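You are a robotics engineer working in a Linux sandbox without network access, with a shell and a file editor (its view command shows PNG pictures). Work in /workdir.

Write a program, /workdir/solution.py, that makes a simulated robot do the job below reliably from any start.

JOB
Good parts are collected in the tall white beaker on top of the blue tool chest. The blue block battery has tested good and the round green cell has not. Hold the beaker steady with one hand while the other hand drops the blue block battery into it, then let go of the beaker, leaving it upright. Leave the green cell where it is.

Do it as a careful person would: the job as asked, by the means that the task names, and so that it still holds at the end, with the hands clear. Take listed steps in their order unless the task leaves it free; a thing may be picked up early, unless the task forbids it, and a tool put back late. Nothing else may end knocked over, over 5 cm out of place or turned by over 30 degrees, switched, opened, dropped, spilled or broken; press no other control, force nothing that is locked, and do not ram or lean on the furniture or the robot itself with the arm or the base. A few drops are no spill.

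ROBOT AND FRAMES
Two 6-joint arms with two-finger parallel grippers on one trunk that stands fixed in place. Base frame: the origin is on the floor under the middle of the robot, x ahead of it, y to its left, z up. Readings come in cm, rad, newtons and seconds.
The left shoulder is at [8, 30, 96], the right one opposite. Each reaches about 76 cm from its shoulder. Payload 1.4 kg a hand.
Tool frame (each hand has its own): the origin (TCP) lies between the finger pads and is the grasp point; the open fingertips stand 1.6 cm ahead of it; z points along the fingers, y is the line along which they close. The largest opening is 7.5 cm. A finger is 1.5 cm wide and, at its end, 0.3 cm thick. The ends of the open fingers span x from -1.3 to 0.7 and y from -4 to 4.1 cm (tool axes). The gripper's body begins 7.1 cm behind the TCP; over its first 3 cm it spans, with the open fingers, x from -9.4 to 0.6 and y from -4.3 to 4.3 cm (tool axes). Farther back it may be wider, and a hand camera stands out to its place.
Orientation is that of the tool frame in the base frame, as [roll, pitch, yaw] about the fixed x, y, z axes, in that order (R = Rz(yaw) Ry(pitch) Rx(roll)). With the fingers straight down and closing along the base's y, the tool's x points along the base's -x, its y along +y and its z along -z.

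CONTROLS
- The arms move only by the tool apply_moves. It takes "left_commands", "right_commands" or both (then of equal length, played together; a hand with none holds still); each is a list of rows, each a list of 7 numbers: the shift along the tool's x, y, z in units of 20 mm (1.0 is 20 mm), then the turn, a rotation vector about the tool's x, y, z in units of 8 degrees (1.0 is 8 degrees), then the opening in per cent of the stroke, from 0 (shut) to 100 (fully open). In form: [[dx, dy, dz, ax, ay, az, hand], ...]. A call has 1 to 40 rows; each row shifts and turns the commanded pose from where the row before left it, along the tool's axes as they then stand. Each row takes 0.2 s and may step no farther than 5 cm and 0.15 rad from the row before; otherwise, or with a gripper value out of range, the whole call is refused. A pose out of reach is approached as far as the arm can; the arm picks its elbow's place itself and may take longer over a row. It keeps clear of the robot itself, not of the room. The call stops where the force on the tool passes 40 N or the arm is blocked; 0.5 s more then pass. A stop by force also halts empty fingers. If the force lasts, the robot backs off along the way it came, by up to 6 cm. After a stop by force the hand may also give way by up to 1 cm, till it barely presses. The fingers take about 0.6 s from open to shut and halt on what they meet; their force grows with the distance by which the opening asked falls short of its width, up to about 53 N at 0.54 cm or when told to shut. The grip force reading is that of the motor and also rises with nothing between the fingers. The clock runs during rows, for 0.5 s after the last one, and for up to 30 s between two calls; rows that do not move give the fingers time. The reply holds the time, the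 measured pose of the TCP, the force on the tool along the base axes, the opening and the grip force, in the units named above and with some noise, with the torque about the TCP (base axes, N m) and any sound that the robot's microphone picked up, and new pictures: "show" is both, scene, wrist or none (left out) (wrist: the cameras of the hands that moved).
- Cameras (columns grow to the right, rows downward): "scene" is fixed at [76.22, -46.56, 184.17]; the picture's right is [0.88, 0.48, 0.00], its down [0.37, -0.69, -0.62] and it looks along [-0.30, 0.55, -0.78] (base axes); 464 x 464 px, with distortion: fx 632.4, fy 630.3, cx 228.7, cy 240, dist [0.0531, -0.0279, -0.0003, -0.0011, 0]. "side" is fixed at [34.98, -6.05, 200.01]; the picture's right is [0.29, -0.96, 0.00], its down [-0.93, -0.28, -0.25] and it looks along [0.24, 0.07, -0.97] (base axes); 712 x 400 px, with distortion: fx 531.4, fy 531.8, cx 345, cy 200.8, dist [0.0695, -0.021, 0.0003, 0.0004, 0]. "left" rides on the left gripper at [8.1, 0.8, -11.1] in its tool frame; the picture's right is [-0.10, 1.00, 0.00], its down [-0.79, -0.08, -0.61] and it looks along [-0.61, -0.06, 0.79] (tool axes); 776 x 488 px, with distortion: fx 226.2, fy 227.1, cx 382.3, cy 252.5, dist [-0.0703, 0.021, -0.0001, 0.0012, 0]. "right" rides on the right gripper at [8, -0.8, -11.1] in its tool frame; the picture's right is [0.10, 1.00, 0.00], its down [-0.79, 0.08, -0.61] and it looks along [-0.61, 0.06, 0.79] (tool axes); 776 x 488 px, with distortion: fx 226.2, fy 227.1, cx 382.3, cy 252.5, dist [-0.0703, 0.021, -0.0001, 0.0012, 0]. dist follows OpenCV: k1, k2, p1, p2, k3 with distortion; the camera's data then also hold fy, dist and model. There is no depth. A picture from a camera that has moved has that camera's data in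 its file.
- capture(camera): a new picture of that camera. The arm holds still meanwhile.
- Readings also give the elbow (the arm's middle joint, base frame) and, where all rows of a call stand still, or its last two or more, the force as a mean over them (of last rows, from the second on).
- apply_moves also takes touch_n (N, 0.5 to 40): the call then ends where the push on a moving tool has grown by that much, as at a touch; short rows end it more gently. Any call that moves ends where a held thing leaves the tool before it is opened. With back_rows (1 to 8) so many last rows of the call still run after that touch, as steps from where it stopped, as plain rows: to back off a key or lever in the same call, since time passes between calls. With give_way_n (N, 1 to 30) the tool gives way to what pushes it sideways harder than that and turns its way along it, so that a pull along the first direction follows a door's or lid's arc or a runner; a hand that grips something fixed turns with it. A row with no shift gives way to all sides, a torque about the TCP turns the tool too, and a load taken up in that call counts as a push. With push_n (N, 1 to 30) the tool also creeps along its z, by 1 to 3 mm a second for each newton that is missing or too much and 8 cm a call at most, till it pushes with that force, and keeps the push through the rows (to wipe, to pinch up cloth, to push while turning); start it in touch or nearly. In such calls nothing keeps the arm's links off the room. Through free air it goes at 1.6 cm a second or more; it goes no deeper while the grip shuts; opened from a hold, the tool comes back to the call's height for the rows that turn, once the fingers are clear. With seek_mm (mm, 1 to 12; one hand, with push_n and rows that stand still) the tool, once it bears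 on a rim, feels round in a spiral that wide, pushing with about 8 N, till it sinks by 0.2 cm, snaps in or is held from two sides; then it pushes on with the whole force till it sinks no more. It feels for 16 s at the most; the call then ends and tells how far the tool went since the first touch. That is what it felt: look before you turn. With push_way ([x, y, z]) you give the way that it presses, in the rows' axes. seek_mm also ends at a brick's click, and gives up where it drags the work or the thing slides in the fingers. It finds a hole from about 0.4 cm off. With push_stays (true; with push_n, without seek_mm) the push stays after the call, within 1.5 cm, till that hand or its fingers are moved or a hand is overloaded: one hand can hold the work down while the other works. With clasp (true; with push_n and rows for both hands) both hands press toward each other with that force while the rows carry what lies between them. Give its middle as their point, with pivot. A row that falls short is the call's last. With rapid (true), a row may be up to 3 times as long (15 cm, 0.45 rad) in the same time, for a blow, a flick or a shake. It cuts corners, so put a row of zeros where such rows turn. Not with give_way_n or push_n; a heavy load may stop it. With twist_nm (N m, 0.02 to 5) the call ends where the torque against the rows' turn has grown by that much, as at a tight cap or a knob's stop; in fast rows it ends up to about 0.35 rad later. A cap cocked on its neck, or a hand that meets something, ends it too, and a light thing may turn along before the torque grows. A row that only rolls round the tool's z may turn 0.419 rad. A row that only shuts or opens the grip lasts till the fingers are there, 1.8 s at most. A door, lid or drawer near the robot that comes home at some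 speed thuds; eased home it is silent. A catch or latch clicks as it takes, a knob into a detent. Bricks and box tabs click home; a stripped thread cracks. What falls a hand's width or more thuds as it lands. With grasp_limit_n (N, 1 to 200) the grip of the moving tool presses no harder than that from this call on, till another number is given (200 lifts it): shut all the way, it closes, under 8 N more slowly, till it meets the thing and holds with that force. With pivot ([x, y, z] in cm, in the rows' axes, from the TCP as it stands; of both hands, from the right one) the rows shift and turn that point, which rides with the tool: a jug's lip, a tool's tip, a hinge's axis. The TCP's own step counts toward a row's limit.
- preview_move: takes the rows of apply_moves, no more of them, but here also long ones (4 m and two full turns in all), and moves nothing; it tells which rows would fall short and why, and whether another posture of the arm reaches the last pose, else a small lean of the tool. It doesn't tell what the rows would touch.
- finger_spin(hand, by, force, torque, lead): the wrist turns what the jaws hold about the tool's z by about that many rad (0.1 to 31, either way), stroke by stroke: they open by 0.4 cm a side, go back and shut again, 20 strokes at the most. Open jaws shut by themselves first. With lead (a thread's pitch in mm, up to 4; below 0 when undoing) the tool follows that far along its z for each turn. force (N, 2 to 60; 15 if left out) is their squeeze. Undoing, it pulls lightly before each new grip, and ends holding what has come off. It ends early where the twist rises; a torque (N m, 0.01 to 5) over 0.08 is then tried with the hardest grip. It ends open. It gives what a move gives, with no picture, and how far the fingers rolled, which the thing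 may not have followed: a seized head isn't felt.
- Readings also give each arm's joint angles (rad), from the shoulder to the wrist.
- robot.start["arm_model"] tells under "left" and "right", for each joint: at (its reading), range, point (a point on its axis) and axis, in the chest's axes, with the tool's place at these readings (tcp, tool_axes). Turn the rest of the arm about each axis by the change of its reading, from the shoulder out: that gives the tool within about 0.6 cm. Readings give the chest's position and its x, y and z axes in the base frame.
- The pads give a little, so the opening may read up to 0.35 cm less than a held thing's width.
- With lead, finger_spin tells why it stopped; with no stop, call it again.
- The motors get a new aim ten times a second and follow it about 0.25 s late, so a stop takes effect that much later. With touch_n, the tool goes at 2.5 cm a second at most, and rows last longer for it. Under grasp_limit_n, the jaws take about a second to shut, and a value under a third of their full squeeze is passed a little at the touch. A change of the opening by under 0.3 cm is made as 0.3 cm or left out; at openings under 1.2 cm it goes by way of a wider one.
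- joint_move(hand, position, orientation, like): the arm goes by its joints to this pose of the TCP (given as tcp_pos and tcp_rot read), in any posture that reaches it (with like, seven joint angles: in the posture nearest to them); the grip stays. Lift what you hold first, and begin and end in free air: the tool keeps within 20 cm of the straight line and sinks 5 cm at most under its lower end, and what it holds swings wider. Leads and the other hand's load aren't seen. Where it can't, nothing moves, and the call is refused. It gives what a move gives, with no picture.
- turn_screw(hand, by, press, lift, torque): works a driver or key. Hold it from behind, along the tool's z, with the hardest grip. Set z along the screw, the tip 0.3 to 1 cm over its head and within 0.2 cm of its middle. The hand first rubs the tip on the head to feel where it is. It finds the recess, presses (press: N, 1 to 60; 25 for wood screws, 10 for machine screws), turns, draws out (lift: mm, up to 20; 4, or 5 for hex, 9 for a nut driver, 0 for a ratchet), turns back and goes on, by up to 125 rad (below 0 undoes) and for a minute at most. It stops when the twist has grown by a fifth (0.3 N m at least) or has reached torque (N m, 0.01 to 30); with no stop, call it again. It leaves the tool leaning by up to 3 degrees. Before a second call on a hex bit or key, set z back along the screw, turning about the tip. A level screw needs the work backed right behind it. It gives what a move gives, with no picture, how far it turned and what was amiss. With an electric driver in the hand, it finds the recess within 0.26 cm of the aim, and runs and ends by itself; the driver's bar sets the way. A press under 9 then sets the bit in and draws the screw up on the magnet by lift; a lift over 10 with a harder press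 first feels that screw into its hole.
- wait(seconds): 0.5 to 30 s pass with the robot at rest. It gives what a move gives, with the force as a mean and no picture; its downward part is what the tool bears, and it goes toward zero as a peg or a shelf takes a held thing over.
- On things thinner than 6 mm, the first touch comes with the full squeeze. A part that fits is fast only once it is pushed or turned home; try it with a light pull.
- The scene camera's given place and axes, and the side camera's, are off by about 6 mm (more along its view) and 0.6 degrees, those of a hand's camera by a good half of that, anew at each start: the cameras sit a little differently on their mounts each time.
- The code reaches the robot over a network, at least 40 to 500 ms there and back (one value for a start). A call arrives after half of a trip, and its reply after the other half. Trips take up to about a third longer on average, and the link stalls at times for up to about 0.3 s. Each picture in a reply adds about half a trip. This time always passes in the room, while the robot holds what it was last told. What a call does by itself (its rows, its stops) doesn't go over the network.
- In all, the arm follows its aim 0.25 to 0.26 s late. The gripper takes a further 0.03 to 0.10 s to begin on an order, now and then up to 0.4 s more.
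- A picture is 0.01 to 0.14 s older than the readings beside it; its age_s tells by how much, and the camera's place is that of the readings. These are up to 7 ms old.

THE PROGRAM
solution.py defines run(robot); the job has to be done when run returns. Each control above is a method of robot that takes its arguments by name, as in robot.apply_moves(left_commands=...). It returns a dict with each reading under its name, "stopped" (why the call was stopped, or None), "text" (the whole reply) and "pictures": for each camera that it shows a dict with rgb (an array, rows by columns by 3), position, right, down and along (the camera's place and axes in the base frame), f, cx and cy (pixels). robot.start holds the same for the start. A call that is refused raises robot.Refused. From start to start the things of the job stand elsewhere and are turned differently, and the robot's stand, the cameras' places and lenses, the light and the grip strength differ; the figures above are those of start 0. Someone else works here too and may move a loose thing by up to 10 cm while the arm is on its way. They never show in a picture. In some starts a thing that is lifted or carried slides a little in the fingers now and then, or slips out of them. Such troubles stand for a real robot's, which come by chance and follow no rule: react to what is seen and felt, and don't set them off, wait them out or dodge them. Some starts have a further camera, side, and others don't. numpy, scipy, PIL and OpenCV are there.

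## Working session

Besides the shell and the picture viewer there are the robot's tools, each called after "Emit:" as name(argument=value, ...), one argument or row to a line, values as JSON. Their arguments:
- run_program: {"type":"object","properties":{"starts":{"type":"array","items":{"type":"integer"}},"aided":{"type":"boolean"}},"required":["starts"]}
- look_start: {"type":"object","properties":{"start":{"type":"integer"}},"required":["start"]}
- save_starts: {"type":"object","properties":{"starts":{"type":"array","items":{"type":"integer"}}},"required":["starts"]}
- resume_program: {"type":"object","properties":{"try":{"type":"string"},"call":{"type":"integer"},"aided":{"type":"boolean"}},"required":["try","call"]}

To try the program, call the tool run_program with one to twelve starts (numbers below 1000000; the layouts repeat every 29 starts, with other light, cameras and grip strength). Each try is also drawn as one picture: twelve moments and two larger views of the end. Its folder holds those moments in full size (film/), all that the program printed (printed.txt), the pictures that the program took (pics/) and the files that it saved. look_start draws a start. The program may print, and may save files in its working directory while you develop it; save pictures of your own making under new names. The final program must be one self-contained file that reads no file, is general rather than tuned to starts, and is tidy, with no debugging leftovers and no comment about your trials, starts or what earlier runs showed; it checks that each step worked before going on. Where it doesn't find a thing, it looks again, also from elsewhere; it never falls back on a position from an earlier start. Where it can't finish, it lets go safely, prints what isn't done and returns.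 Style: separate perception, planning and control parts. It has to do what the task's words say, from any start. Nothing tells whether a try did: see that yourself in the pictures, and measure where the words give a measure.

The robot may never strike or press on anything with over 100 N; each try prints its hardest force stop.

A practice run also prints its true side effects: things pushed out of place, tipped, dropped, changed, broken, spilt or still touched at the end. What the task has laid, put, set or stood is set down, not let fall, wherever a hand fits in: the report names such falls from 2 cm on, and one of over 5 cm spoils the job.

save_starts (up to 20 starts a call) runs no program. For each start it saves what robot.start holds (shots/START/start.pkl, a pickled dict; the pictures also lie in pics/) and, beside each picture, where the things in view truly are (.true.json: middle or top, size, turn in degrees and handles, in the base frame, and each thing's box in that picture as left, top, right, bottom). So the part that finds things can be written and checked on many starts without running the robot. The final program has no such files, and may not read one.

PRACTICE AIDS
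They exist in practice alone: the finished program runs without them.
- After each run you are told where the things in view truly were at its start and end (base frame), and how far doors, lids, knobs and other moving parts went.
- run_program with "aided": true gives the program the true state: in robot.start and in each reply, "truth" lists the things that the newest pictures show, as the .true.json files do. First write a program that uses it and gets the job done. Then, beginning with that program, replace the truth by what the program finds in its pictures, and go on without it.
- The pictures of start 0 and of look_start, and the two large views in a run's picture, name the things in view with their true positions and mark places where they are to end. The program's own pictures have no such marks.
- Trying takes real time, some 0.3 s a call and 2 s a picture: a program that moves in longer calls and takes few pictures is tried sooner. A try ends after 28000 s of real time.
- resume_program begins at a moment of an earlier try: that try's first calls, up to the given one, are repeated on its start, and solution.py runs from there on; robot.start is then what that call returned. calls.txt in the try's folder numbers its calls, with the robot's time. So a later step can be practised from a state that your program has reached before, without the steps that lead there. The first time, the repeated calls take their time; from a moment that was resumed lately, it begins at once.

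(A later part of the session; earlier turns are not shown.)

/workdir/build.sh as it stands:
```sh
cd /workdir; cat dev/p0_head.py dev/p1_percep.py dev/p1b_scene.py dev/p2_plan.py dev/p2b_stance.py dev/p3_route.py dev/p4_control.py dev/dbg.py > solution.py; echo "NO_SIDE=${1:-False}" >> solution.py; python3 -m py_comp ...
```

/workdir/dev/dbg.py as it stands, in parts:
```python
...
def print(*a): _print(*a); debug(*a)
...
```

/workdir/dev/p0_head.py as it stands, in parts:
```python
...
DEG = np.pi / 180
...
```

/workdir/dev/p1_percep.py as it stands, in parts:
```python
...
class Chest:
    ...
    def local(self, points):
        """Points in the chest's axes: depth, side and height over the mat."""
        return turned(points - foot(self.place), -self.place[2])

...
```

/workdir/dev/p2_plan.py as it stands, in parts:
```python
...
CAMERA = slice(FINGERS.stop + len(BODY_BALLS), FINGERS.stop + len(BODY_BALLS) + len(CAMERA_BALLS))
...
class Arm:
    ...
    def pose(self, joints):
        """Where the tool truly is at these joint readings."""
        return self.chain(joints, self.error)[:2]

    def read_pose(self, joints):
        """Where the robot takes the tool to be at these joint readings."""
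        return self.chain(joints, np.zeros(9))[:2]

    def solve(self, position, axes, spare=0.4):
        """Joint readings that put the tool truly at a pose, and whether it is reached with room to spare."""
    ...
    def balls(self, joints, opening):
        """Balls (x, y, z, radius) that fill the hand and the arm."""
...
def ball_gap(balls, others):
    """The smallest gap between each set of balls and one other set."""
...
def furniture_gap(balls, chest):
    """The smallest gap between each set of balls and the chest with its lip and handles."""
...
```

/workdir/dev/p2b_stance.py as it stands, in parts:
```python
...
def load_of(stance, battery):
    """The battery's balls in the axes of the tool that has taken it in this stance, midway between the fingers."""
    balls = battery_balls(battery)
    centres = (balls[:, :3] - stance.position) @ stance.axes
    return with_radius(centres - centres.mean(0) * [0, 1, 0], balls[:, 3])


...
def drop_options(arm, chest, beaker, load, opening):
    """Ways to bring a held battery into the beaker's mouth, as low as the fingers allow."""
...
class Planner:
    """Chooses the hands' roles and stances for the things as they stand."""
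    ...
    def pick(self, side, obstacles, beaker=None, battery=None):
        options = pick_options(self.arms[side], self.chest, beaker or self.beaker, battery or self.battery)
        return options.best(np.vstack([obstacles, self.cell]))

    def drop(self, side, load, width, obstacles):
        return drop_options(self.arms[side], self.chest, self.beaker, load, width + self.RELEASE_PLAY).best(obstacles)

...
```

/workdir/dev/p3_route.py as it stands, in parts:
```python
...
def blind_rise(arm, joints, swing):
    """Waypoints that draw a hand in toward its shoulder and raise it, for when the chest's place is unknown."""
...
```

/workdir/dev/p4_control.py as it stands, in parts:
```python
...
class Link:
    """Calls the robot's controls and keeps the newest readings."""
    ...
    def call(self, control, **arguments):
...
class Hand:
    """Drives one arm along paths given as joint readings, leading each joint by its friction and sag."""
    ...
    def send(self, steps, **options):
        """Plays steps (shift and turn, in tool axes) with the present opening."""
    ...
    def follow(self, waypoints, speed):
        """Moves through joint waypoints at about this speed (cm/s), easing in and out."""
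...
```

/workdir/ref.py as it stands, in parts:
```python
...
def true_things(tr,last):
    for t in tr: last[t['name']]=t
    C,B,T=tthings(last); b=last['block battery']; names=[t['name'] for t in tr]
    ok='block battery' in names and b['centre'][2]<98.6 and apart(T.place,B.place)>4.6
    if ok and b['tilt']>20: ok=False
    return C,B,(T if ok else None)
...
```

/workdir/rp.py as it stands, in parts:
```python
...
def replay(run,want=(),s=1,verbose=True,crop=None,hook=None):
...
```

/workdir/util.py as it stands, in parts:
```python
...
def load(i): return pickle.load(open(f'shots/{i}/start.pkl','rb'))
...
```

View /workdir/runs/013_start10/film.png

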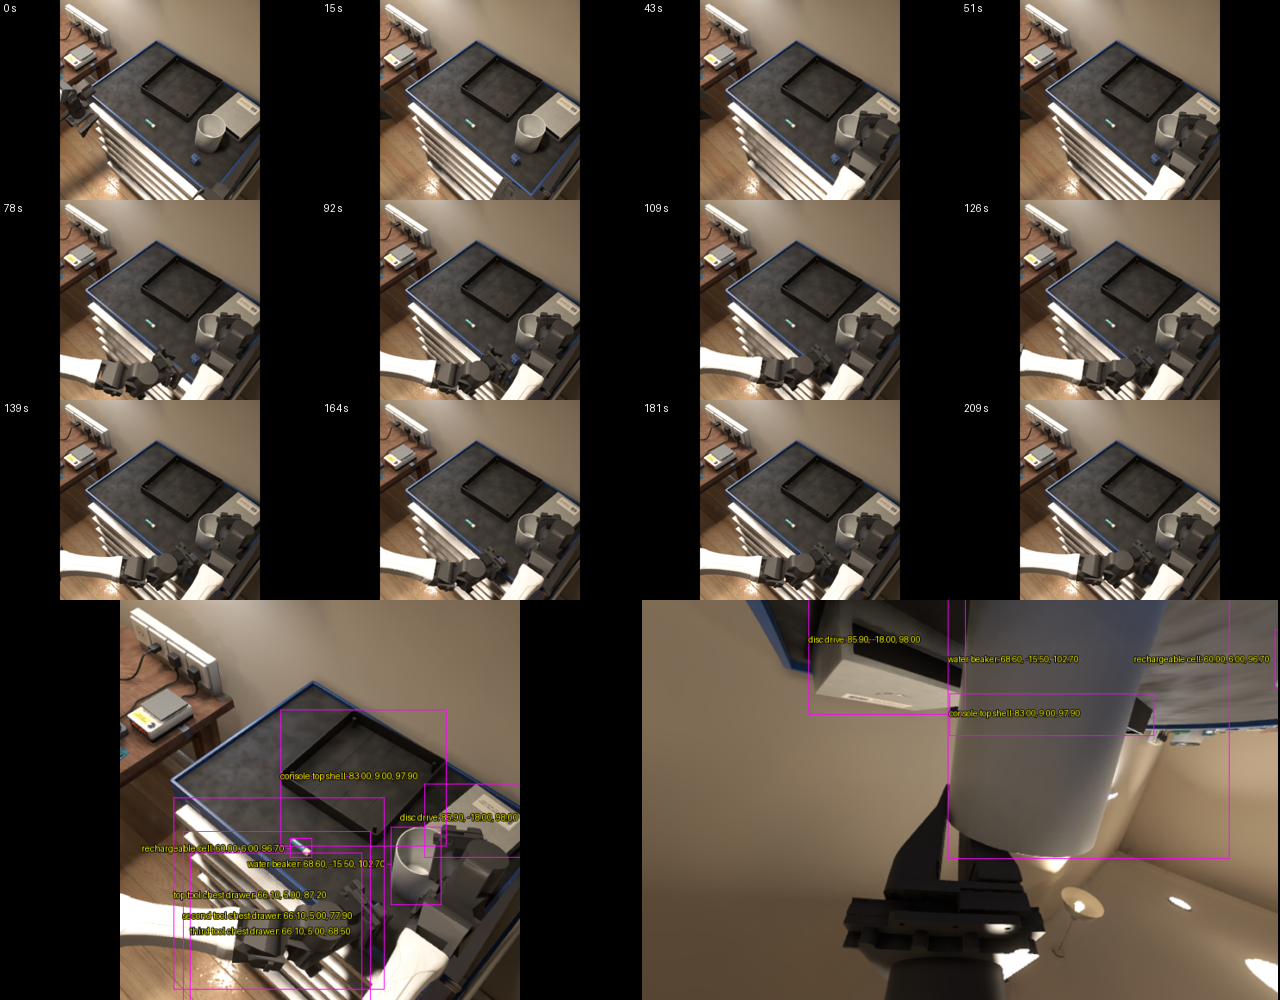

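```bash
cd /workdir && sed -n 14,60p runs/013_start10/log.txt | cut -c1-200; cat rp.py | head -60; cat t13.py
```

```text
t=64 look right beaker seen batbeache: bea [ 68.16 -15.66] bat [ 58.71 -17.06] 86 4.45 sc.che 64/80 sc.bea 38/41 sc.bat 32/32 si.che 84/94 si.bea 38/38 si.bat 5/32 ri.che 12/24 ri.bea 33/37 ri.bat 0/0
route left 1 4.0
t=78 look left battery seen batbeache: bea [ 68.5  -16.01] bat [ 58.98 -17.4 ] 89 4.45 sc.che 57/74 sc.bea 36/37 sc.bat 32/32 si.che 84/93 si.bea 37/38 si.bat 6/32 le.che 16/57 le.bea 39/49 le.bat 24/
route left 1 4.0
t=92 look left battery seen batbeache: bea [ 68.5  -16.01] bat [ 58.98 -17.39] 88 4.45 sc.che 58/72 sc.bea 38/41 sc.bat 32/32 si.che 89/94 si.bea 37/37 si.bat 10/32 le.che 0/12 le.bea 30/38 le.bat 20/
glide left 0 err [-0.49  0.42  0.06] trim [0. 0. 0.] [1.1, -0.7, 0.0]
glide left 1 err [-0.28  0.39  0.45] trim [ 0.3  -0.25 -0.03] [-5.4, 3.1, 0.6]
glide left 2 err [-0.43  0.18 -0.3 ] trim [ 0.41 -0.44 -0.3 ] [-2.5, 2.5, 1.6]
battery width 2.59 tilt 75.0 cost 1.6951774617527529
glide left 0 err [ 0.31  0.14 -0.04] trim [ 0.59 -0.46 -0.06] [-2.2, 2.8, -1.5]
Setback: the left hand can't get at the beaker.
route left 1 4.0
t=112 look left chest seen beache: bea [ 68.51 -16.02] sc.che 58/73 sc.bea 38/41 si.che 85/92 si.bea 38/38 TRUE battery [56.6, -15.3, 99.3] y-99 t3  beaker [68.6, -15.6, 102.6] y107 t1
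glide left 0 err [ 0.16 -0.71  2.4 ] trim [ 0.28 -0.45 -0.02] [-3.7, 3.6, 2.9]
Setback: the left hand didn't get where it was sent.
glide left 0 err [0.89 0.44 0.24] trim [0. 0. 0.] [-3.1, 4.1, -0.9]
route left 1 4.0
Setback: the left hand didn't get where it was sent.
route left 1 4.0
t=128 look left chest seen beache: bea [ 68.55 -16.07] sc.che 59/73 sc.bea 38/41 si.che 85/93 si.bea 37/37 le.che 11/11 le.bea 14/35 TRUE battery [56.5, -15.6, 100.9] y-100 t4  beaker [68.6, -15.6, 10
glide left 0 err [ 0.22 -0.09  2.23] trim [0. 0. 0.] [3.2, -2.0, 1.3]
Setback: the left hand didn't get where it was sent.
glide left 0 err [ 0.18  0.1  -0.84] trim [0. 0. 0.] [-5.1, 6.7, -4.2]
route left 1 4.0
t=139 look left chest seen beache: bea [ 68.56 -16.08] sc.che 58/73 sc.bea 37/41 si.che 86/92 si.bea 37/38 TRUE battery [56.9, -17.2, 102.0] y-100 t4  beaker [68.6, -15.6, 102.6] y107 t2
glide left 0 err [ 0.08 -0.32  2.12] trim [-0.11 -0.06  0.5 ] [-3.2, 2.7, 1.4]
Setback: the left hand didn't get where it was sent.
glide left 0 err [0.85 0.21 0.59] trim [0. 0. 0.] [-2.2, 5.7, -0.9]
route left 1 4.0
Setback: the left hand didn't get where it was sent.
route left 1 4.0
t=156 look left chest seen beache: bea [ 68.39 -16.07] sc.che 59/73 sc.bea 38/41 si.che 85/93 si.bea 38/38 le.che 11/11 le.bea 16/34 TRUE battery [56.2, -15.6, 101.0] y-100 t9  beaker [68.5, -15.6, 10
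Setback: the left hand didn't get where it was sent.
Setback: the left hand didn't get where it was sent.
route left 1 4.0
t=168 look left chest seen beache: bea [ 68.43 -16.05] sc.che 59/73 sc.bea 33/41 si.che 86/92 si.bea 38/38 TRUE battery [56.2, -16.6, 98.5] y-101 t7  beaker [68.5, -15.6, 102.6] y106 t2
Setback: a move was stopped: stopped in row 11 (left hand): the arm was blocked; the commanded pose is now the measured one.
glide left 0 err [-0.03  0.02 -1.06] trim [0. 0. 0.] [1.3, -0.8, -2.3]
route left 1 4.0
Setback: the left hand didn't get where it was sent.
route left 1 4.0
t=181 look left chest seen beache: bea [ 68.47 -16.04] sc.che 58/73 sc.bea 31/41 si.che 85/93 si.bea 37/38 le.che 7/10 le.bea 21/37 TRUE battery [57.0, -16.6, 101.7] y-101 t11  beaker [68.6, -15.6, 10
Setback: the left hand didn't get where it was sent.
glide left 0 err [ 0.29  0.46 -2.62] trim [0. 0. 0.] [10.0, -10.0, 4.8]
route left 1 4.0
Setback: the left hand didn't get where it was sent.
route left 1 4.0
from lib import *
def replay(run,want=(),s=1,verbose=True,crop=None,hook=None):
    L=pickle.load(open(f'runs/{run}/log.pkl','rb')); S=Scene(arms_of(L[0][1])); V={}; ims=[]; acc=S.accept
    def accept(fit,things): S.lastfit=fit; acc(fit,things)
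    S.accept=accept
    for k,e in enumerate(L):
        if e[0]=='view':
            p=dict(e[2]); p['rgb']=cv2.imdecode(p['rgb'],1); v=S.view(e[1],p,e[3]); v.rgb=p['rgb']; v.t=e[5]; v.truth=e[4]; v.postures=e[3]; V[k]=v
        elif e[0]=='find_chest': S.find_chest([V[i] for i in e[1]])
        elif e[0]=='find_cell': S.find_cell([V[i] for i in e[1]])
        elif e[0]=='forget_battery': S.forget_battery()
        elif e[0]=='expect': S.expect(Beaker(e[2]) if e[1]=='beaker' else Battery(e[2],e[3]))
        elif e[0]=='update':
            vs=[V[i] for i in e[1]]; S.lastfit=None
            if hook: hook(S,vs,e[2],k)
            seen,hid=S.update(vs,e[2]); f=S.lastfit
            if verbose: print(k,'t=%.0f'%vs[-1].t,[v.name for v in vs],''.join(sorted(x[:3] for x in seen)),*(t.place[:2] for t in (S.beaker,S.battery) if t),S.battery and S.battery.size[2],' '.join(f'{q[0][:2]}.{q[1][:3]} {f.met[q]}/{f.in_view[q]}' for q in f.met) if f else '-')
            if k in want:
                for v in vs: ims.append((f'{k} {v.name}',draw(v,v.rgb,v.pose(S.belief[v.name]),[S.chest,S.beaker,S.battery],s)))
    return S,ims
if __name__=='__main__':
    want=eval(sys.argv[2]) if len(sys.argv)>2 else ()
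    S,ims=replay(sys.argv[1],want)
    if ims: cv2.imwrite('v/m.png',mont(ims,2,776,488)[...,::-1])
from lib import *
def desc(st,arm): return 'tilt %2.0f sw %3.0f c %.1f'%(np.arccos(-st.axes[2,2])/DEG,((azimuth(st.axes[:,2])-arm.bearing_to(st.place)+np.pi)%(2*np.pi)-np.pi)/DEG,st.cost)
def scene_of(i):
    st=load(i); th=truth(i); S=Scene(arms_of(st)); S.chest,S.beaker,S.battery=tthings(th); S.cell=np.r_[th['rechargeable cell']['centre'][:2],0]; return S
def show(i,S):
    t=time.time(); P=Planner(S); p=P.plan(); t=time.time()-t
    if not p: print(i,'NO PLAN',round(t,1),flush=True); return
    o=''; A=S.arms[p.holder]; D=S.arms[other(p.holder)]
    if p.relay: pk=P.pick(p.holder,P.cell); o=f'RELAY pick {desc(pk,A)} down {rel(S.chest,p.relay.place)} {desc(p.relay,A)}'; P.battery=replace(P.battery,place=p.relay.place)
    if apart(p.held_at,p.pinch.place)>0: o+=f' SHIFT {p.held_at-p.pinch.place}'; P.beaker=Beaker(p.held_at)
    hb=A.balls(A.solve(*p.pinch.at(p.held_at).backed(0))[0],0.5); pk=P.pick(D.side,hb); w=pk and (2.55 if abs(pk.axes[:,1]@heading(P.battery.place[2]))>.7 else 1.7); dr=pk and P.drop(D.side,load_of(pk,P.battery),w,hb)
    x=''
    if dr:
        ld=load_of(pk,P.battery); held=load_balls(ld,dr.position,dr.axes); x='h %.1f in %.1f gap %.1f'%(dr.position[2]-RIM_Z,RIM_RADIUS-WALL-(apart(held[:,:3],P.beaker.place)+held[:,3]).max(),ball_gap(D.balls(D.solve(*dr.backed(0))[0],dr.opening),hb))
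    print(i,p.holder,'%.1f'%p.cost,'| pinch',desc(p.pinch,A),'| pick',pk and desc(pk,D),w,'| drop',dr and desc(dr,D),x,o,'(%.1fs)'%t,flush=True)
if __name__=='__main__':
    for i in eval(sys.argv[1]): show(i,scene_of(i))
```

```bash
cd /workdir && cat > t18.py <<'EOF'
from rp import *
import copy
snaps={}
def hook(S,vs,w,k): snaps[k]=(copy.copy(S),{s:a.error.copy() for s,a in S.arms.items()},vs)
L=pickle.load(open('runs/013_start10/log.pkl','rb'))
for e in L:
    if e[0]=='view' and e[1]=='left': print('%.0f'%e[5],e[3]['left'][0],'bend',e[3]['left'][0][2]-0.2402)
S,_=replay('013_start10',hook=lambda S,vs,w,k: print('   err L',S.arms['left'].error[:6]/DEG,S.arms['left'].error[6:]))
print(S.arms['left'].limits)
EOF
python3 t18.py 2>&1 | cut -c1-250
```

```text
15 [ 0.32 -0.18  1.28  1.13  1.42 -0.12] bend 1.0378
78 [0.94 0.82 0.88 0.31 2.29 0.22] bend 0.6398
92 [0.89 1.01 0.71 0.27 2.28 0.2 ] bend 0.4688
112 [0.84 1.21 0.39 0.41 2.22 0.17] bend 0.15080000000000002
128 [0.84 1.13 0.52 0.33 2.2  0.18] bend 0.27980000000000005
139 [0.85 1.26 0.32 0.49 2.21 0.17] bend 0.0758
156 [0.84 1.19 0.37 0.41 2.21 0.18] bend 0.1318
168 [0.86 1.2  0.44 0.39 2.21 0.16] bend 0.1998
181 [0.85 1.22 0.32 0.4  2.2  0.16] bend 0.0758
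   err L [0. 0. 0. 0. 0. 0.] [0. 0. 0.]
4 t=0 ['scene', 'side'] beache [ 68.08 -15.25] None sc.che 69/82 sc.bea 69/70 si.che 88/99 si.bea 69/70
   err L [0. 0. 0. 0. 0. 0.] [0. 0. 0.]
9 t=15 ['scene', 'side', 'left', 'right'] batbeache [ 68.26 -15.58] [ 59.1  -16.93] 4.45 sc.che 77/91 sc.bea 69/70 sc.bat 32/32 si.che 89/100 si.bea 69/70 si.bat 2/32 le.che 39/75 le.bea 63/66 le.bat 28/32 ri.che 69/92 ri.bea 62/68 ri.bat 26/32
   err L [ 0.07 -1.92 -1.31 -2.75 -0.44  0.7 ] [-0.1   0.01 -0.06]
14 t=34 ['scene', 'side', 'right'] batbeache [ 68.1  -15.61] [ 58.97 -16.97] 4.45 sc.che 60/74 sc.bea 43/44 sc.bat 32/32 si.che 83/93 si.bea 54/60 si.bat 2/18 ri.che 14/29 ri.bea 48/51 ri.bat 0/0
   err L [ 0.16 -2.07 -1.32 -2.57 -0.41  0.74] [-0.12  0.   -0.06]
19 t=43 ['scene', 'side', 'right'] batbeache [ 68.04 -15.62] [ 58.93 -16.98] 4.45 sc.che 59/73 sc.bea 39/41 sc.bat 32/32 si.che 85/95 si.bea 47/53 si.bat 1/24 ri.che 8/25 ri.bea 36/36 ri.bat 0/0
   err L [ 0.18 -2.11 -1.33 -2.51 -0.41  0.75] [-0.12  0.   -0.06]
24 t=51 ['scene', 'side', 'right'] batbeache [ 68.03 -15.62] [ 58.9  -17.01] 4.45 sc.che 60/74 sc.bea 40/41 sc.bat 32/32 si.che 84/95 si.bea 48/55 si.bat 6/28 ri.che 8/26 ri.bea 36/36 ri.bat 0/0
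   err L [ 0.18 -2.13 -1.33 -2.49 -0.42  0.74] [-0.12  0.   -0.07]
29 t=64 ['scene', 'side', 'right'] batbeache [ 68.16 -15.66] [ 58.71 -17.06] 4.45 sc.che 64/80 sc.bea 38/41 sc.bat 32/32 si.che 84/94 si.bea 38/38 si.bat 5/32 ri.che 12/24 ri.bea 33/37 ri.bat 0/0
   err L [ 0.24 -2.26 -1.35 -2.31 -0.42  0.75] [-0.14 -0.   -0.07]
34 t=78 ['scene', 'side', 'left'] batbeache [ 68.5  -16.01] [ 58.98 -17.4 ] 4.45 sc.che 57/74 sc.bea 36/37 sc.bat 32/32 si.che 84/93 si.bea 37/38 si.bat 6/32 le.che 16/57 le.bea 39/49 le.bat 24/30
   err L [ 1.79 -1.11  0.05 -2.78  1.44  2.47] [-0.45  0.22 -0.27]
39 t=92 ['scene', 'side', 'left'] batbeache [ 68.5  -16.01] [ 58.98 -17.39] 4.45 sc.che 58/72 sc.bea 38/41 sc.bat 32/32 si.che 89/94 si.bea 37/37 si.bat 10/32 le.che 0/12 le.bea 30/38 le.bat 20/20
   err L [ 1.9  -0.94 -0.03 -2.74  1.91  2.47] [-0.49  0.2  -0.28]
45 t=112 ['scene', 'side', 'left'] beache [ 68.51 -16.02] None sc.che 58/73 sc.bea 38/41 si.che 85/92 si.bea 38/38
   err L [ 1.91 -0.94 -0.03 -2.74  1.93  2.47] [-0.49  0.19 -0.28]
50 t=128 ['scene', 'side', 'left'] beache [ 68.55 -16.07] None sc.che 59/73 sc.bea 38/41 si.che 85/93 si.bea 37/37 le.che 11/11 le.bea 14/35
   err L [ 1.74 -0.61 -0.04 -2.62  2.39  2.75] [-0.57  0.3  -0.35]
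55 t=139 ['scene', 'side', 'left'] beache [ 68.56 -16.08] None sc.che 58/73 sc.bea 37/41 si.che 86/92 si.bea 37/38
   err L [ 1.75 -0.61 -0.04 -2.62  2.4   2.76] [-0.57  0.3  -0.35]
60 t=156 ['scene', 'side', 'left'] beache [ 68.39 -16.07] None sc.che 59/73 sc.bea 38/41 si.che 85/93 si.bea 38/38 le.che 11/11 le.bea 16/34
   err L [ 1.7  -0.45 -0.11 -2.49  2.63  3.29] [-0.63  0.37 -0.42]
65 t=168 ['scene', 'side', 'left'] beache [ 68.43 -16.05] None sc.che 59/73 sc.bea 33/41 si.che 86/92 si.bea 38/38
   err L [ 1.71 -0.45 -0.11 -2.49  2.63  3.29] [-0.63  0.37 -0.42]
70 t=181 ['scene', 'side', 'left'] beache [ 68.47 -16.04] None sc.che 58/73 sc.bea 31/41 si.che 85/93 si.bea 37/38 le.che 7/10 le.bea 21/37
[[-2.58 -1.54  0.03 -1.54  0.03 -2.06]
 [ 3.02  2.06  3.05  1.54  3.11  2.06]]
```

```bash
cd /workdir && cat > t18.py <<'EOF'
from rp import *
def hook(S,vs,w,k):
    v=vs[-1]
    if v.name!='left' or k<30: return
    A=S.arms['left']; q=v.postures['left'][0]; p,R=A.pose(q); b=A.balls(q,v.postures['left'][1])
    tb=[t for t in (v.truth or []) if t['name']=='block battery']
    print(k,'%.0f'%v.t,'tcp',p,'tilt %.1f'%(np.arccos(-R[2,2])/DEG),'true bat',tb and (tb[0]['centre'],tb[0]['tilt']),'rel',tb and (np.array(tb[0]['centre'])-p)@R,'gap cam %.1f'%furniture_gap(b[CAMERA],S.chest),'links %.1f'%furniture_gap(b[CAMERA.stop:],S.chest),'cam local',S.chest.local(b[CAMERA.stop-1,:3]))
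    if k==39:
        S.battery; P=Planner(S); hb=S.arms['right'].balls(*v.postures['right']); pk=P.pick('left',hb); print('pick',pk.position,A.solve(pk.position,pk.axes), pk.cost, pk.way_out)
        print('drop',P.drop('left',load_of(pk,S.battery),2.55,hb))
        o=drop_options(A,S.chest,S.beaker,load_of(pk,S.battery),3.65); print(len(o.stances),o.cost[:5],[round(float(g),1) for g in ball_gap(o.balls,hb)][:20])
S,_=replay('013_start10',hook=hook,verbose=False)
EOF
python3 t18.py 2>&1 | cut -c1-250; ls runs/013_start10/pics | tr '\n' ' '; sed -n 30,60p runs/013_start10/calls.txt | tr '\n' ';'
```

```text
34 78 tcp [ 51.2  -15.6  108.23] tilt 75.5 true bat ([59.0, -17.0, 98.4], 0) rel [ 7.53  0.32 10.14] gap cam 13.1 links 25.0 cam local [-37.8  -17.03   6.81]
39 92 tcp [ 54.3  -16.68 101.94] tilt 75.1 true bat ([59.0, -17.0, 98.4], 0) rel [2.21 0.41 5.44] gap cam 7.3 links 18.3 cam local [-35.18 -18.42   0.63]
pick [ 58.09 -17.27  99.15] (array([0.85, 1.17, 0.6 , 0.1 , 2.27, 0.11]), np.True_) 2.726804203134575 [-0.89  0.13  0.43]
drop Stance(position=array([ 66.39, -14.45, 111.5 ]), axes=array([[ 0.25,  0.59,  0.77],
       [-0.18,  0.81, -0.56],
       [-0.95,  0.  ,  0.31]]), way_out=array([-0.16,  0.12,  0.98]), opening=np.float64(3.65), cost=np.float64(2.848755645192602), place=array([ 68.5 , -16.01,   0.  ]))
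6 [2.29 2.57 2.85 4.1  4.14] [1.7, 1.3, 2.0, 2.3, 2.2, 1.7]
45 112 tcp [ 57.09 -16.75  99.31] tilt 73.4 true bat ([56.6, -15.3, 99.3], 3) rel [ 0.25  1.35 -0.68] gap cam 3.9 links 14.7 cam local [-32.47 -18.15  -1.58]
50 128 tcp [ 57.02 -16.57 100.8 ] tilt 74.7 true bat ([56.5, -15.6, 100.9], 4) rel [ 0.08  0.87 -0.68] gap cam 4.3 links 15.9 cam local [-32.42 -18.04  -0.44]
55 139 tcp [ 56.51 -16.56  97.2 ] tilt 70.5 true bat ([56.9, -17.2, 102.0], 4) rel [-4.72 -0.22 -1.14] gap cam 4.4 links 13.4 cam local [-33.23 -17.57  -2.92]
60 156 tcp [ 57.07 -16.5  101.04] tilt 74.6 true bat ([56.2, -15.6, 101.0], 9) rel [ 0.31  0.74 -0.95] gap cam 4.5 links 16.1 cam local [-32.42 -18.05  -0.16]
65 168 tcp [ 56.4  -16.87  97.71] tilt 72.4 true bat ([56.2, -16.6, 98.5], 7) rel [-0.67  0.26 -0.47] gap cam 4.3 links 13.8 cam local [-33.22 -18.11  -2.9 ]
70 181 tcp [ 57.23 -16.99 101.73] tilt 76.4 true bat ([57.0, -16.6, 101.7], 11) rel [ 0.09  0.35 -0.28] gap cam 4.3 links 16.4 cam local [-32.07 -18.61   0.07]
000_left.json 000_left.png 000_right.json 000_right.png 000_scene.json 000_scene.png 000_side.json 000_side.png 001_scene.json 001_scene.png 002_side.json 002_side.png 006_scene.json 006_scene.png 007_side.json 007_side.png 008_left.json 008_left.png 009_right.json 009_right.png 012_scene.json 012_scene.png 013_side.json 013_side.png 014_right.json 014_right.png 017_scene.json 017_scene.png 018_side.json 018_side.png 019_right.json 019_right.png 022_scene.json 022_scene.png 023_side.json 023_side.png 024_right.json 024_right.png 029_scene.json 029_scene.png 030_side.json 030_side.png 031_right.json 031_right.png 034_scene.json 034_scene.png 035_side.json 035_side.png 036_left.json 036_left.png 039_scene.json 039_scene.png 040_side.json 040_side.png 041_left.json 041_left.png 051_scene.json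 051_scene.png 052_side.json 052_side.png 053_left.json 053_left.png 063_scene.json 063_scene.png 064_side.json 064_side.png 065_left.json 065_left.png 072_scene.json 072_scene.png 073_side.json 073_side.png 074_left.json 074_left.png 083_scene.json 083_scene.png 084_side.json 084_side.png 085_left.json 085_left.png 092_scene.json 092_scene.png 093_side.json 093_side.png 094_left.json 094_left.png 102_scene.json 102_scene.png 103_side.json 103_side.png 104_left.json 104_left.png 30 78.5 s capture;31 91.6 s apply_moves;32 91.6 s capture;33 91.7 s capture;34 91.8 s capture;35 102.2 s apply_moves;36 103.4 s apply_moves;37 104.5 s apply_moves;38 107.3 s apply_moves;39 108.9 s apply_moves;40 110.5 s wait;41 111.6 s apply_moves;42 111.7 s capture;43 111.8 s capture;44 111.9 s capture;45 117.3 s apply_moves;46 118.8 s apply_moves;47 120.4 s wait;48 122.7 s apply_moves;49 124.2 s apply_moves;50 125.8 s wait;51 127.6 s apply_moves;52 127.7 s capture;53 127.8 s capture;54 127.9 s capture;55 132.7 s apply_moves;56 134.3 s apply_moves;57 135.8 s wait;58 138.0 s apply_moves;59 139.4 s apply_moves;60 139.4 s capture;
```

```bash
cd /workdir && cp solution.py old/c5/solution_013.py && cat dev/p0_head.py dev/p1_percep.py dev/p1b_scene.py dev/p2_plan.py dev/p2b_stance.py dev/p3_route.py dev/p4_control.py > solution.py && cat >> solution.py <<'EOF'
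np.set_printoptions(precision=3,suppress=True,linewidth=220)
def debug(*a): pass
def run(robot):
    link=Link(robot); h=Hand(link,'left'); A=h.arm
    h.follow(blind_rise(A,h.goal,0.0),12)
    def rep(tag):
        o=[]
        for k in range(3):
            q=h.joints; o.append('b%.3f e%s'%(q[2]-A.CRANK,np.round(A.read_pose(q)[0]-want,2)))
            if k<2: link.call('wait',seconds=0.5)
        print(tag,'aimbend %.3f'%(h.aim[2]-A.CRANK),*o,'j3 %.3f'%link.readings['left_joint angles'][2],'model-read',np.round(A.read_pose(q)[0]-link.readings['left_tcp_pos'],2),extra)
    def ex():
        return [l[:200] for l in link.readings['text'].split('\n') if not l.startswith(('left_','right_','time','chest'))]
    for b in (0.7,0.5,0.4,0.33,0.27,0.2,0.13,0.05,0.5):
        q=np.array([0.0,0.95-b/2,b+A.CRANK,0.6-b/2,2.27,0.1]); want=A.read_pose(q)[0]
        try: h.follow([q],8 if b==0.7 else 4)
        except Setback as e: print('SB',e)
        extra=ex(); rep('bend %.2f'%b)
    q=np.array([0.0,0.95,A.CRANK,0.6,2.27,0.1]); h.follow([q],4); want,R=A.read_pose(q); d=np.array([np.sin(.95),0,np.cos(.95)]); extra=ex(); rep('straight')
    for s in (0.4,0.6,1.0,-1.0,-0.6,-0.4,-1.0):
        want=want+s*d; h.send(np.tile(np.r_[s*d@R/2,0,0,0],(2,1))); extra=ex(); rep('out %.1f'%s)
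EOF
```

```text
(no output)
```

Emit:
run_program(
  starts=[10],
  aided=true,
)

```text
start 10: the program ran to its end; ended at 67 s after 52 calls; force stops 0; side effects: none; picture: runs/014_start10/film.png
truly, at the start (base frame, cm): block battery middle [59.0, -17.0, 98.4], turned -94.0 degrees; water beaker middle [68.2, -15.6, 102.5], turned 108.0 degrees; rechargeable cell middle [60.0, 6.0, 96.7], turned -90.0 degrees; top tool chest drawer middle [66.1, 5.0, 87.2], slid to 0.0 (shut 0.0, open 37.5); second tool chest drawer middle [66.1, 5.0, 77.9], slid to 0.0 (shut 0.0, open 37.5); third tool chest drawer middle [66.1, 5.0, 68.5], slid to 0.0 (shut 0.0, open 37.5)
truly, at the end (base frame, cm): block battery middle [59.0, -17.0, 98.4], turned -94.0 degrees; water beaker middle [68.2, -15.6, 102.5], turned 108.0 degrees; rechargeable cell middle [60.0, 6.0, 96.7], turned -90.0 degrees; console top shell middle [83.0, 9.0, 97.9], turned -87.0 degrees; top tool chest drawer middle [66.1, 5.0, 87.2], slid to 0.0 (shut 0.0, open 37.5)
truly, parts that move: top tool chest drawer slides from 0 (shut) to 375 (open) mm: 0 at the start, 0 to 0 on the way, 0 at the end; second tool chest drawer slides from 0 (shut) to 375 (open) mm: 0 at the start, 0 to 0 on the way, 0 at the end; third tool chest drawer slides from 0 (shut) to 375 (open) mm: 0 at the start, 0 to 0 on the way, 0 at the end; reflow start key slides from 0 (shut) to 2 (open) mm: -0 at the start, -0 to -0 on the way, -0 at the end
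69] j3 0.000 model-read [ 0.03 -0.05 -0.  ] ["left joints allow a turn about the tool's z of: [0.0, -1.92]"]
bend 0.05 aimbend 0.043 b0.069 e[ 0.16  0.17 -0.8 ] b0.071 e[ 0.17  0.17 -0.88] b0.071 e[ 0.17  0.17 -0.88] j3 0.000 model-read [-0.01 -0.07 -0.  ] ["left joints allow a turn about the tool's z of: [0.0, -1.92]"]
bend 0.50 aimbend 0.503 b0.542 e[-0.68  0.22  2.04] b0.538 e[-0.67  0.22  2.04] b0.538 e[-0.61  0.22  1.26] j3 0.000 model-read [-0.01 -0.05  0.11] ["left joints allow a turn about the tool's z of: [2.094, -1.92]"]
straight aimbend -0.007 b0.147 e[ 0.18  0.21 -1.73] b0.139 e[ 0.11  0.14 -1.32] b0.060 e[ 0.24  0.19 -1.41] j3 0.000 model-read [ 0.01 -0.04 -0.  ] ["left joints allow a turn about the tool's z of: [0.0, -1.92]"]
out 0.4 aimbend -0.007 b0.051 e[-0.35  0.19  0.25] b0.051 e[-0.35  0.19  0.25] b0.051 e[-0.35  0.19  0.25] j3 0.000 model-read [ 0.   -0.02 -0.03] ['left hand out of reach, approached as far as the arm can: row 2 (row 2: the arm is stretched; short by 0.4 cm and 0.0 rad)', "left joints allow a turn about the tool's z of: [0.0, -1.92]"]
out 0.6 aimbend -0.007 b0.051 e[-0.84  0.19 -0.1 ] b0.053 e[-0.83  0.19 -0.18] b0.053 e[-0.83  0.19 -0.18] j3 0.000 model-read [-0.   -0.01 -0.06] ["left joints allow a turn about the tool's z of: [0.0, -0.175]"]
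out 1.0 aimbend -0.007 b0.053 e[-1.64  0.19 -0.76] b0.053 e[-1.64  0.19 -0.76] b0.053 e[-1.64  0.19 -0.76] j3 0.000 model-read [-0.   -0.01 -0.02] ['left hand out of reach, approached as far as the arm can: row 1 (row 1: the arm is stretched; short by 0.8 cm and 0.0 rad)', "left joints allow a turn about the tool's z of: [0.0, -0.175]"]
out -1.0 aimbend -0.007 b0.397 e[-1.61  0.27 -1.17] b0.413 e[-1.9   0.27 -0.32] b0.413 e[-1.81  0.27 -1.28] j3 0.000 model-read [ 0.01 -0.01  0.01] ["left joints allow a turn about the tool's z of: [2.094, -1.92]"]
out -0.6 aimbend -0.007 b0.500 e[-1.58  0.27 -1.66] b0.510 e[-1.59  0.27 -2.11] b0.510 e[-1.59  0.27 -2.11] j3 0.000 model-read [-0.03  0.02  0.05] ["left joints allow a turn about the tool's z of: [2.094, -1.92]"]
out -0.4 aimbend -0.007 b0.542 e[-1.38  0.21 -2.04] b0.542 e[-1.38  0.21 -2.04] b0.542 e[-1.38  0.21 -2.04] j3 0.000 model-read [-0.02 -0.01  0.03] ["left joints allow a turn about the tool's z of: [2.094, -1.92]"]
out -1.0 aimbend -0.007 b0.678 e[-1.35  0.21 -2.4 ] b0.678 e[-1.35  0.21 -2.4 ] b0.678 e[-1.35  0.21 -2.4 ] j3 0.000 model-read [ 0.01 -0.03 -0.05] ["left joints allow a turn about the tool's z of: [2.094, -1.92]"]
```

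```bash
cd /workdir && cut -c1-150 runs/014_start10/printed.txt | head -10
```

```text
bend 0.70 aimbend 0.693 b0.695 e[-0.03  0.06  0.18] b0.695 e[-0.05  0.09  0.19] b0.695 e[-0.06  0.15  0.19] j3 0.000 model-read [-0.02  0.02  0.01] ["
bend 0.50 aimbend 0.493 b0.502 e[-0.12  0.15  0.1 ] b0.502 e[-0.12  0.15  0.1 ] b0.502 e[-0.12  0.15  0.1 ] j3 0.000 model-read [-0.05 -0.02  0.03] ["
bend 0.40 aimbend 0.393 b0.380 e[-0.11  0.16  0.5 ] b0.380 e[-0.11  0.16  0.5 ] b0.380 e[-0.11  0.16  0.5 ] j3 0.000 model-read [-0.02 -0.02 -0.02] ["
bend 0.33 aimbend 0.323 b0.325 e[-0.14  0.16  0.26] b0.325 e[-0.14  0.16  0.26] b0.325 e[-0.14  0.16  0.26] j3 0.000 model-read [-0.02  0.   -0.02] ["
bend 0.27 aimbend 0.263 b0.271 e[-0.08  0.12 -0.18] b0.271 e[-0.08  0.12 -0.18] b0.271 e[-0.08  0.12 -0.18] j3 0.000 model-read [ 0.   -0.04  0.02] ["
bend 0.20 aimbend 0.193 b0.175 e[ 0.31  0.16 -1.25] b0.186 e[ 0.34  0.19 -1.66] b0.186 e[ 0.34  0.19 -1.66] j3 0.000 model-read [-0.01 -0.01 -0.05] ["
bend 0.13 aimbend 0.123 b0.121 e[ 0.27  0.17 -1.35] b0.132 e[ 0.37  0.17 -1.69] b0.132 e[ 0.37  0.17 -1.69] j3 0.000 model-read [ 0.03 -0.05 -0.  ] ["
bend 0.05 aimbend 0.043 b0.069 e[ 0.16  0.17 -0.8 ] b0.071 e[ 0.17  0.17 -0.88] b0.071 e[ 0.17  0.17 -0.88] j3 0.000 model-read [-0.01 -0.07 -0.  ] ["
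bend 0.50 aimbend 0.503 b0.542 e[-0.68  0.22  2.04] b0.538 e[-0.67  0.22  2.04] b0.538 e[-0.61  0.22  1.26] j3 0.000 model-read [-0.01 -0.05  0.11] ["
straight aimbend -0.007 b0.147 e[ 0.18  0.21 -1.73] b0.139 e[ 0.11  0.14 -1.32] b0.060 e[ 0.24  0.19 -1.41] j3 0.000 model-read [ 0.01 -0.04 -0.  ] ["
```

```bash
cd /workdir && cat lib.py | head -40; sed -i "s|^def desc.*|def marg(st,arm):\n    b=min(arm.solve(*st.backed(d))[0][2] for d in (0,4))-arm.CRANK; return 51.63*(1-np.cos(b/2))\ndef desc(st,arm): return 'm%.1f t%2.0f s%3.0f c%.1f'%(marg(st,arm),np.arccos(-st.axes[2,2])/DEG,((azimuth(st.axes[:,2])-arm.bearing_to(st.place)+np.pi)%(2*np.pi)-np.pi)/DEG,st.cost)|" t13.py; sh build.sh; time python3 t13.py "range(29)"
```

```text
import os; os.environ['OMP_NUM_THREADS']='1'; os.environ['OPENBLAS_NUM_THREADS']='1'
from util import *
import time,sys
cv2.setNumThreads(1)
exec(compile(''.join(open(f).read() for f in sorted(glob.glob('dev/p[0-3]*.py'))),'parts','exec'))
np.set_printoptions(precision=2,suppress=True,linewidth=220)
def tthings(th):
    d=th['top tool chest drawer']; a=-np.array(d['axis']); a/=np.linalg.norm(a); h=np.array(d['handles'][0])+a*26.1; b=th['block battery']
    return Chest(np.r_[h[:2],azimuth(a)]),Beaker(np.r_[th['water beaker']['centre'][:2],0]),Battery(np.r_[b['centre'][:2],b['yaw']*DEG])
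def arms_of(st): return {s:Arm(s,st['arm_model'][s],st['chest position']) for s in SIDES}
def postures_of(st): return {s:(np.delete(st[s+'_joint angles'],2),st[s+'_gripper_width']) for s in SIDES}
def rel(C,p): return C.local(foot(p))[:2]
def draw(view,rgb,pose,things,s=1):
    im=cv2.resize((255*(rgb/255.)**.75).astype(np.uint8),None,fx=s,fy=s,interpolation=cv2.INTER_CUBIC)
    for t,col in zip(things,[(255,255,0),(255,0,0),(0,255,0)]):
        if t is None: continue
        o=t.outline(t.place,pose[0]); px,n,sh=view.trace(o,pose); sh=sh&view.clear(pose[0],o.points,[x for x in things if x and x is not t and not isinstance(t,Beaker)])
        for p,nn in zip(px[sh],n[sh]):
            p=(p+.5)*s-.5; cv2.line(im,tuple(np.rint(p).astype(int)),tuple(np.rint(p+nn*2).astype(int)),col,1)
    return im
0 left 4.6 | pinch m1.0 t60 s  0 c0.2 | pick m1.1 t50 s  6 c1.8 2.55 | drop m2.7 t81 s 30 c1.1 h 1.5 in 2.0 gap 1.9  (1.6s)
1 left 2.9 | pinch m0.5 t63 s  0 c0.6 | pick m4.5 t50 s 40 c0.2 1.7 | drop m1.6 t72 s 30 c0.9 h 1.5 in 1.8 gap 2.0  (1.4s)
2 left 2.6 | pinch m0.9 t63 s  0 c0.5 | pick m7.7 t55 s 10 c0.0 1.7 | drop m0.8 t72 s 30 c0.7 h 1.5 in 1.9 gap 1.9  (1.3s)
3 left 7.6 | pinch m0.5 t75 s 10 c2.4 | pick m18.9 t70 s  7 c2.4 2.55 | drop m3.6 t72 s 45 c0.7 h 1.5 in 1.9 gap 2.1  (3.6s)
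4 left 9.7 | pinch m1.1 t66 s  0 c0.8 | pick m1.3 t50 s 29 c6.5 1.7 | drop m5.5 t72 s 15 c1.0 h 1.5 in 1.8 gap 2.3  (2.4s)
5 right 7.5 | pinch m2.4 t54 s 10 c0.0 | pick m5.6 t60 s 16 c0.0 1.7 | drop m0.8 t81 s  0 c1.1 h 1.5 in 1.8 gap 2.0 RELAY pick m12.4 t65 s 20 c0.4 down [-19.1 -10.6] m7.2 t65 s-45 c0.9 (2.9s)
6 left 5.1 | pinch m0.6 t72 s  0 c1.8 | pick m1.3 t50 s 14 c0.6 1.7 | drop m5.5 t72 s 15 c1.1 h 1.5 in 1.8 gap 1.8  (1.2s)
7 left 0.7 | pinch m2.3 t51 s-10 c0.0 | pick m4.6 t45 s  5 c0.2 1.7 | drop m2.4 t63 s 30 c0.6 h 1.5 in 1.9 gap 2.0  (1.3s)
8 left 2.4 | pinch m1.2 t57 s-10 c0.1 | pick m1.4 t55 s  9 c1.6 2.55 | drop m6.5 t72 s 30 c0.4 h 1.5 in 2.3 gap 2.5  (1.4s)
9 right 9.3 | pinch m1.5 t63 s 10 c0.4 | pick m4.0 t65 s 25 c0.1 1.7 | drop m1.1 t90 s-15 c1.3 h 2.5 in 1.7 gap 1.8 RELAY pick m12.1 t60 s  1 c0.0 down [-17.6  -4.6] m1.2 t60 s-30 c1.1 (1.8s)
10 right 10.6 | pinch m0.9 t72 s 20 c1.7 | pick m0.5 t75 s 30 c1.7 2.55 | drop m0.9 t108 s  0 c3.5 h 2.5 in 1.2 gap 1.5  (0.1s)
11 left 2.2 | pinch m0.7 t60 s  0 c0.3 | pick m15.0 t65 s-24 c0.1 1.7 | drop m3.0 t72 s 30 c0.5 h 1.5 in 2.0 gap 2.2  (1.7s)
12 left 0.7 | pinch m3.5 t45 s-10 c0.0 | pick m6.5 t45 s  7 c0.2 1.7 | drop m0.5 t63 s 30 c0.5 h 1.5 in 1.9 gap 2.1  (1.0s)
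13 left 6.7 | pinch m1.0 t69 s  0 c1.2 | pick m1.9 t55 s 41 c2.7 2.55 | drop m1.0 t72 s 30 c0.8 h 1.5 in 2.3 gap 2.0  (0.9s)
14 left 7.4 | pinch m1.0 t75 s  0 c2.2 | pick m3.4 t60 s-45 c0.2 1.7 | drop m0.7 t90 s  0 c1.5 h 2.5 in 1.9 gap 1.6  (0.4s)
15 left 20.0 | pinch m4.6 t45 s -6 c0.0 | pick m2.7 t70 s 13 c0.5 1.7 | drop m0.5 t99 s  0 c3.3 h 2.5 in 0.9 gap 2.0  SHIFT [-3.42 -4.93  0.  ] (1.8s)
16 left 12.5 | pinch m4.4 t45 s-30 c0.1 | pick m1.4 t75 s -4 c0.3 1.7 | drop m0.8 t90 s  0 c0.8 h 2.5 in 1.9 gap 2.1 RELAY pick m0.9 t40 s-28 c5.4 down [-19.1 -12.1] m19.3 t40 s-15 c0.8 (0.9s)
17 left 4.0 | pinch m0.9 t69 s  0 c1.2 | pick m7.0 t45 s -3 c1.0 2.55 | drop m1.3 t63 s 45 c0.5 h 1.5 in 2.2 gap 2.2  (1.2s)
18 left 2.4 | pinch m0.6 t60 s  0 c0.3 | pick m3.2 t55 s 56 c1.4 1.7 | drop m0.5 t63 s 45 c0.5 h 1.5 in 2.1 gap 2.1  (1.3s)
19 left 1.2 | pinch m2.4 t54 s-10 c0.0 | pick m2.4 t55 s 48 c0.2 1.7 | drop m3.0 t72 s 15 c0.5 h 1.5 in 1.9 gap 2.1  (1.3s)
20 left 3.8 | pinch m1.1 t72 s  0 c1.6 | pick m14.7 t60 s 22 c0.1 1.7 | drop m3.5 t72 s 30 c0.8 h 1.5 in 1.9 gap 2.0  (1.4s)
21 left 1.4 | pinch m1.8 t57 s-10 c0.1 | pick m13.8 t60 s-20 c0.3 2.55 | drop m2.8 t72 s 30 c0.4 h 1.5 in 2.4 gap 2.3  (1.7s)
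22 left 2.1 | pinch m1.4 t57 s-20 c0.1 | pick m2.6 t50 s 15 c0.5 1.7 | drop m0.8 t72 s  0 c0.8 h 1.5 in 1.8 gap 1.9  (1.5s)
23 left 1.5 | pinch m1.3 t63 s  0 c0.4 | pick m13.1 t55 s-40 c0.2 1.7 | drop m0.8 t63 s 45 c0.5 h 1.5 in 2.1 gap 2.3  (1.6s)
24 left 0.7 | pinch m2.4 t45 s-10 c0.0 | pick m4.1 t55 s 52 c0.2 1.7 | drop m1.7 t63 s 30 c0.5 h 1.5 in 2.1 gap 2.0  (1.4s)
25 left 3.6 | pinch m0.5 t63 s  0 c0.6 | pick m16.9 t75 s-17 c0.9 2.55 | drop m3.1 t72 s 30 c0.7 h 1.5 in 1.9 gap 2.1  (1.3s)
26 right 14.3 | pinch m0.9 t75 s-10 c2.3 | pick m4.7 t65 s 11 c0.0 1.7 | drop m0.5 t99 s  0 c2.8 h 2.5 in 1.8 gap 1.2 RELAY pick m11.4 t60 s -1 c0.0 down [-19.1  -9.1] m1.1 t60 s-45 c1.0 (4.1s)
27 left 15.9 | pinch m6.3 t45 s -4 c0.0 | pick m2.7 t70 s -1 c0.3 2.55 | drop m0.9 t99 s  0 c3.0 h 2.5 in 1.1 gap 1.7  SHIFT [-2.33 -3.49  0.  ] (1.3s)
28 left 12.5 | pinch m0.8 t81 s 10 c7.7 | pick m10.2 t60 s -4 c0.0 1.7 | drop m2.2 t90 s 15 c1.3 h 2.5 in 1.9 gap 1.7  (0.3s)
real	0m54.841s
user	0m51.053s
sys	0m3.180s
```

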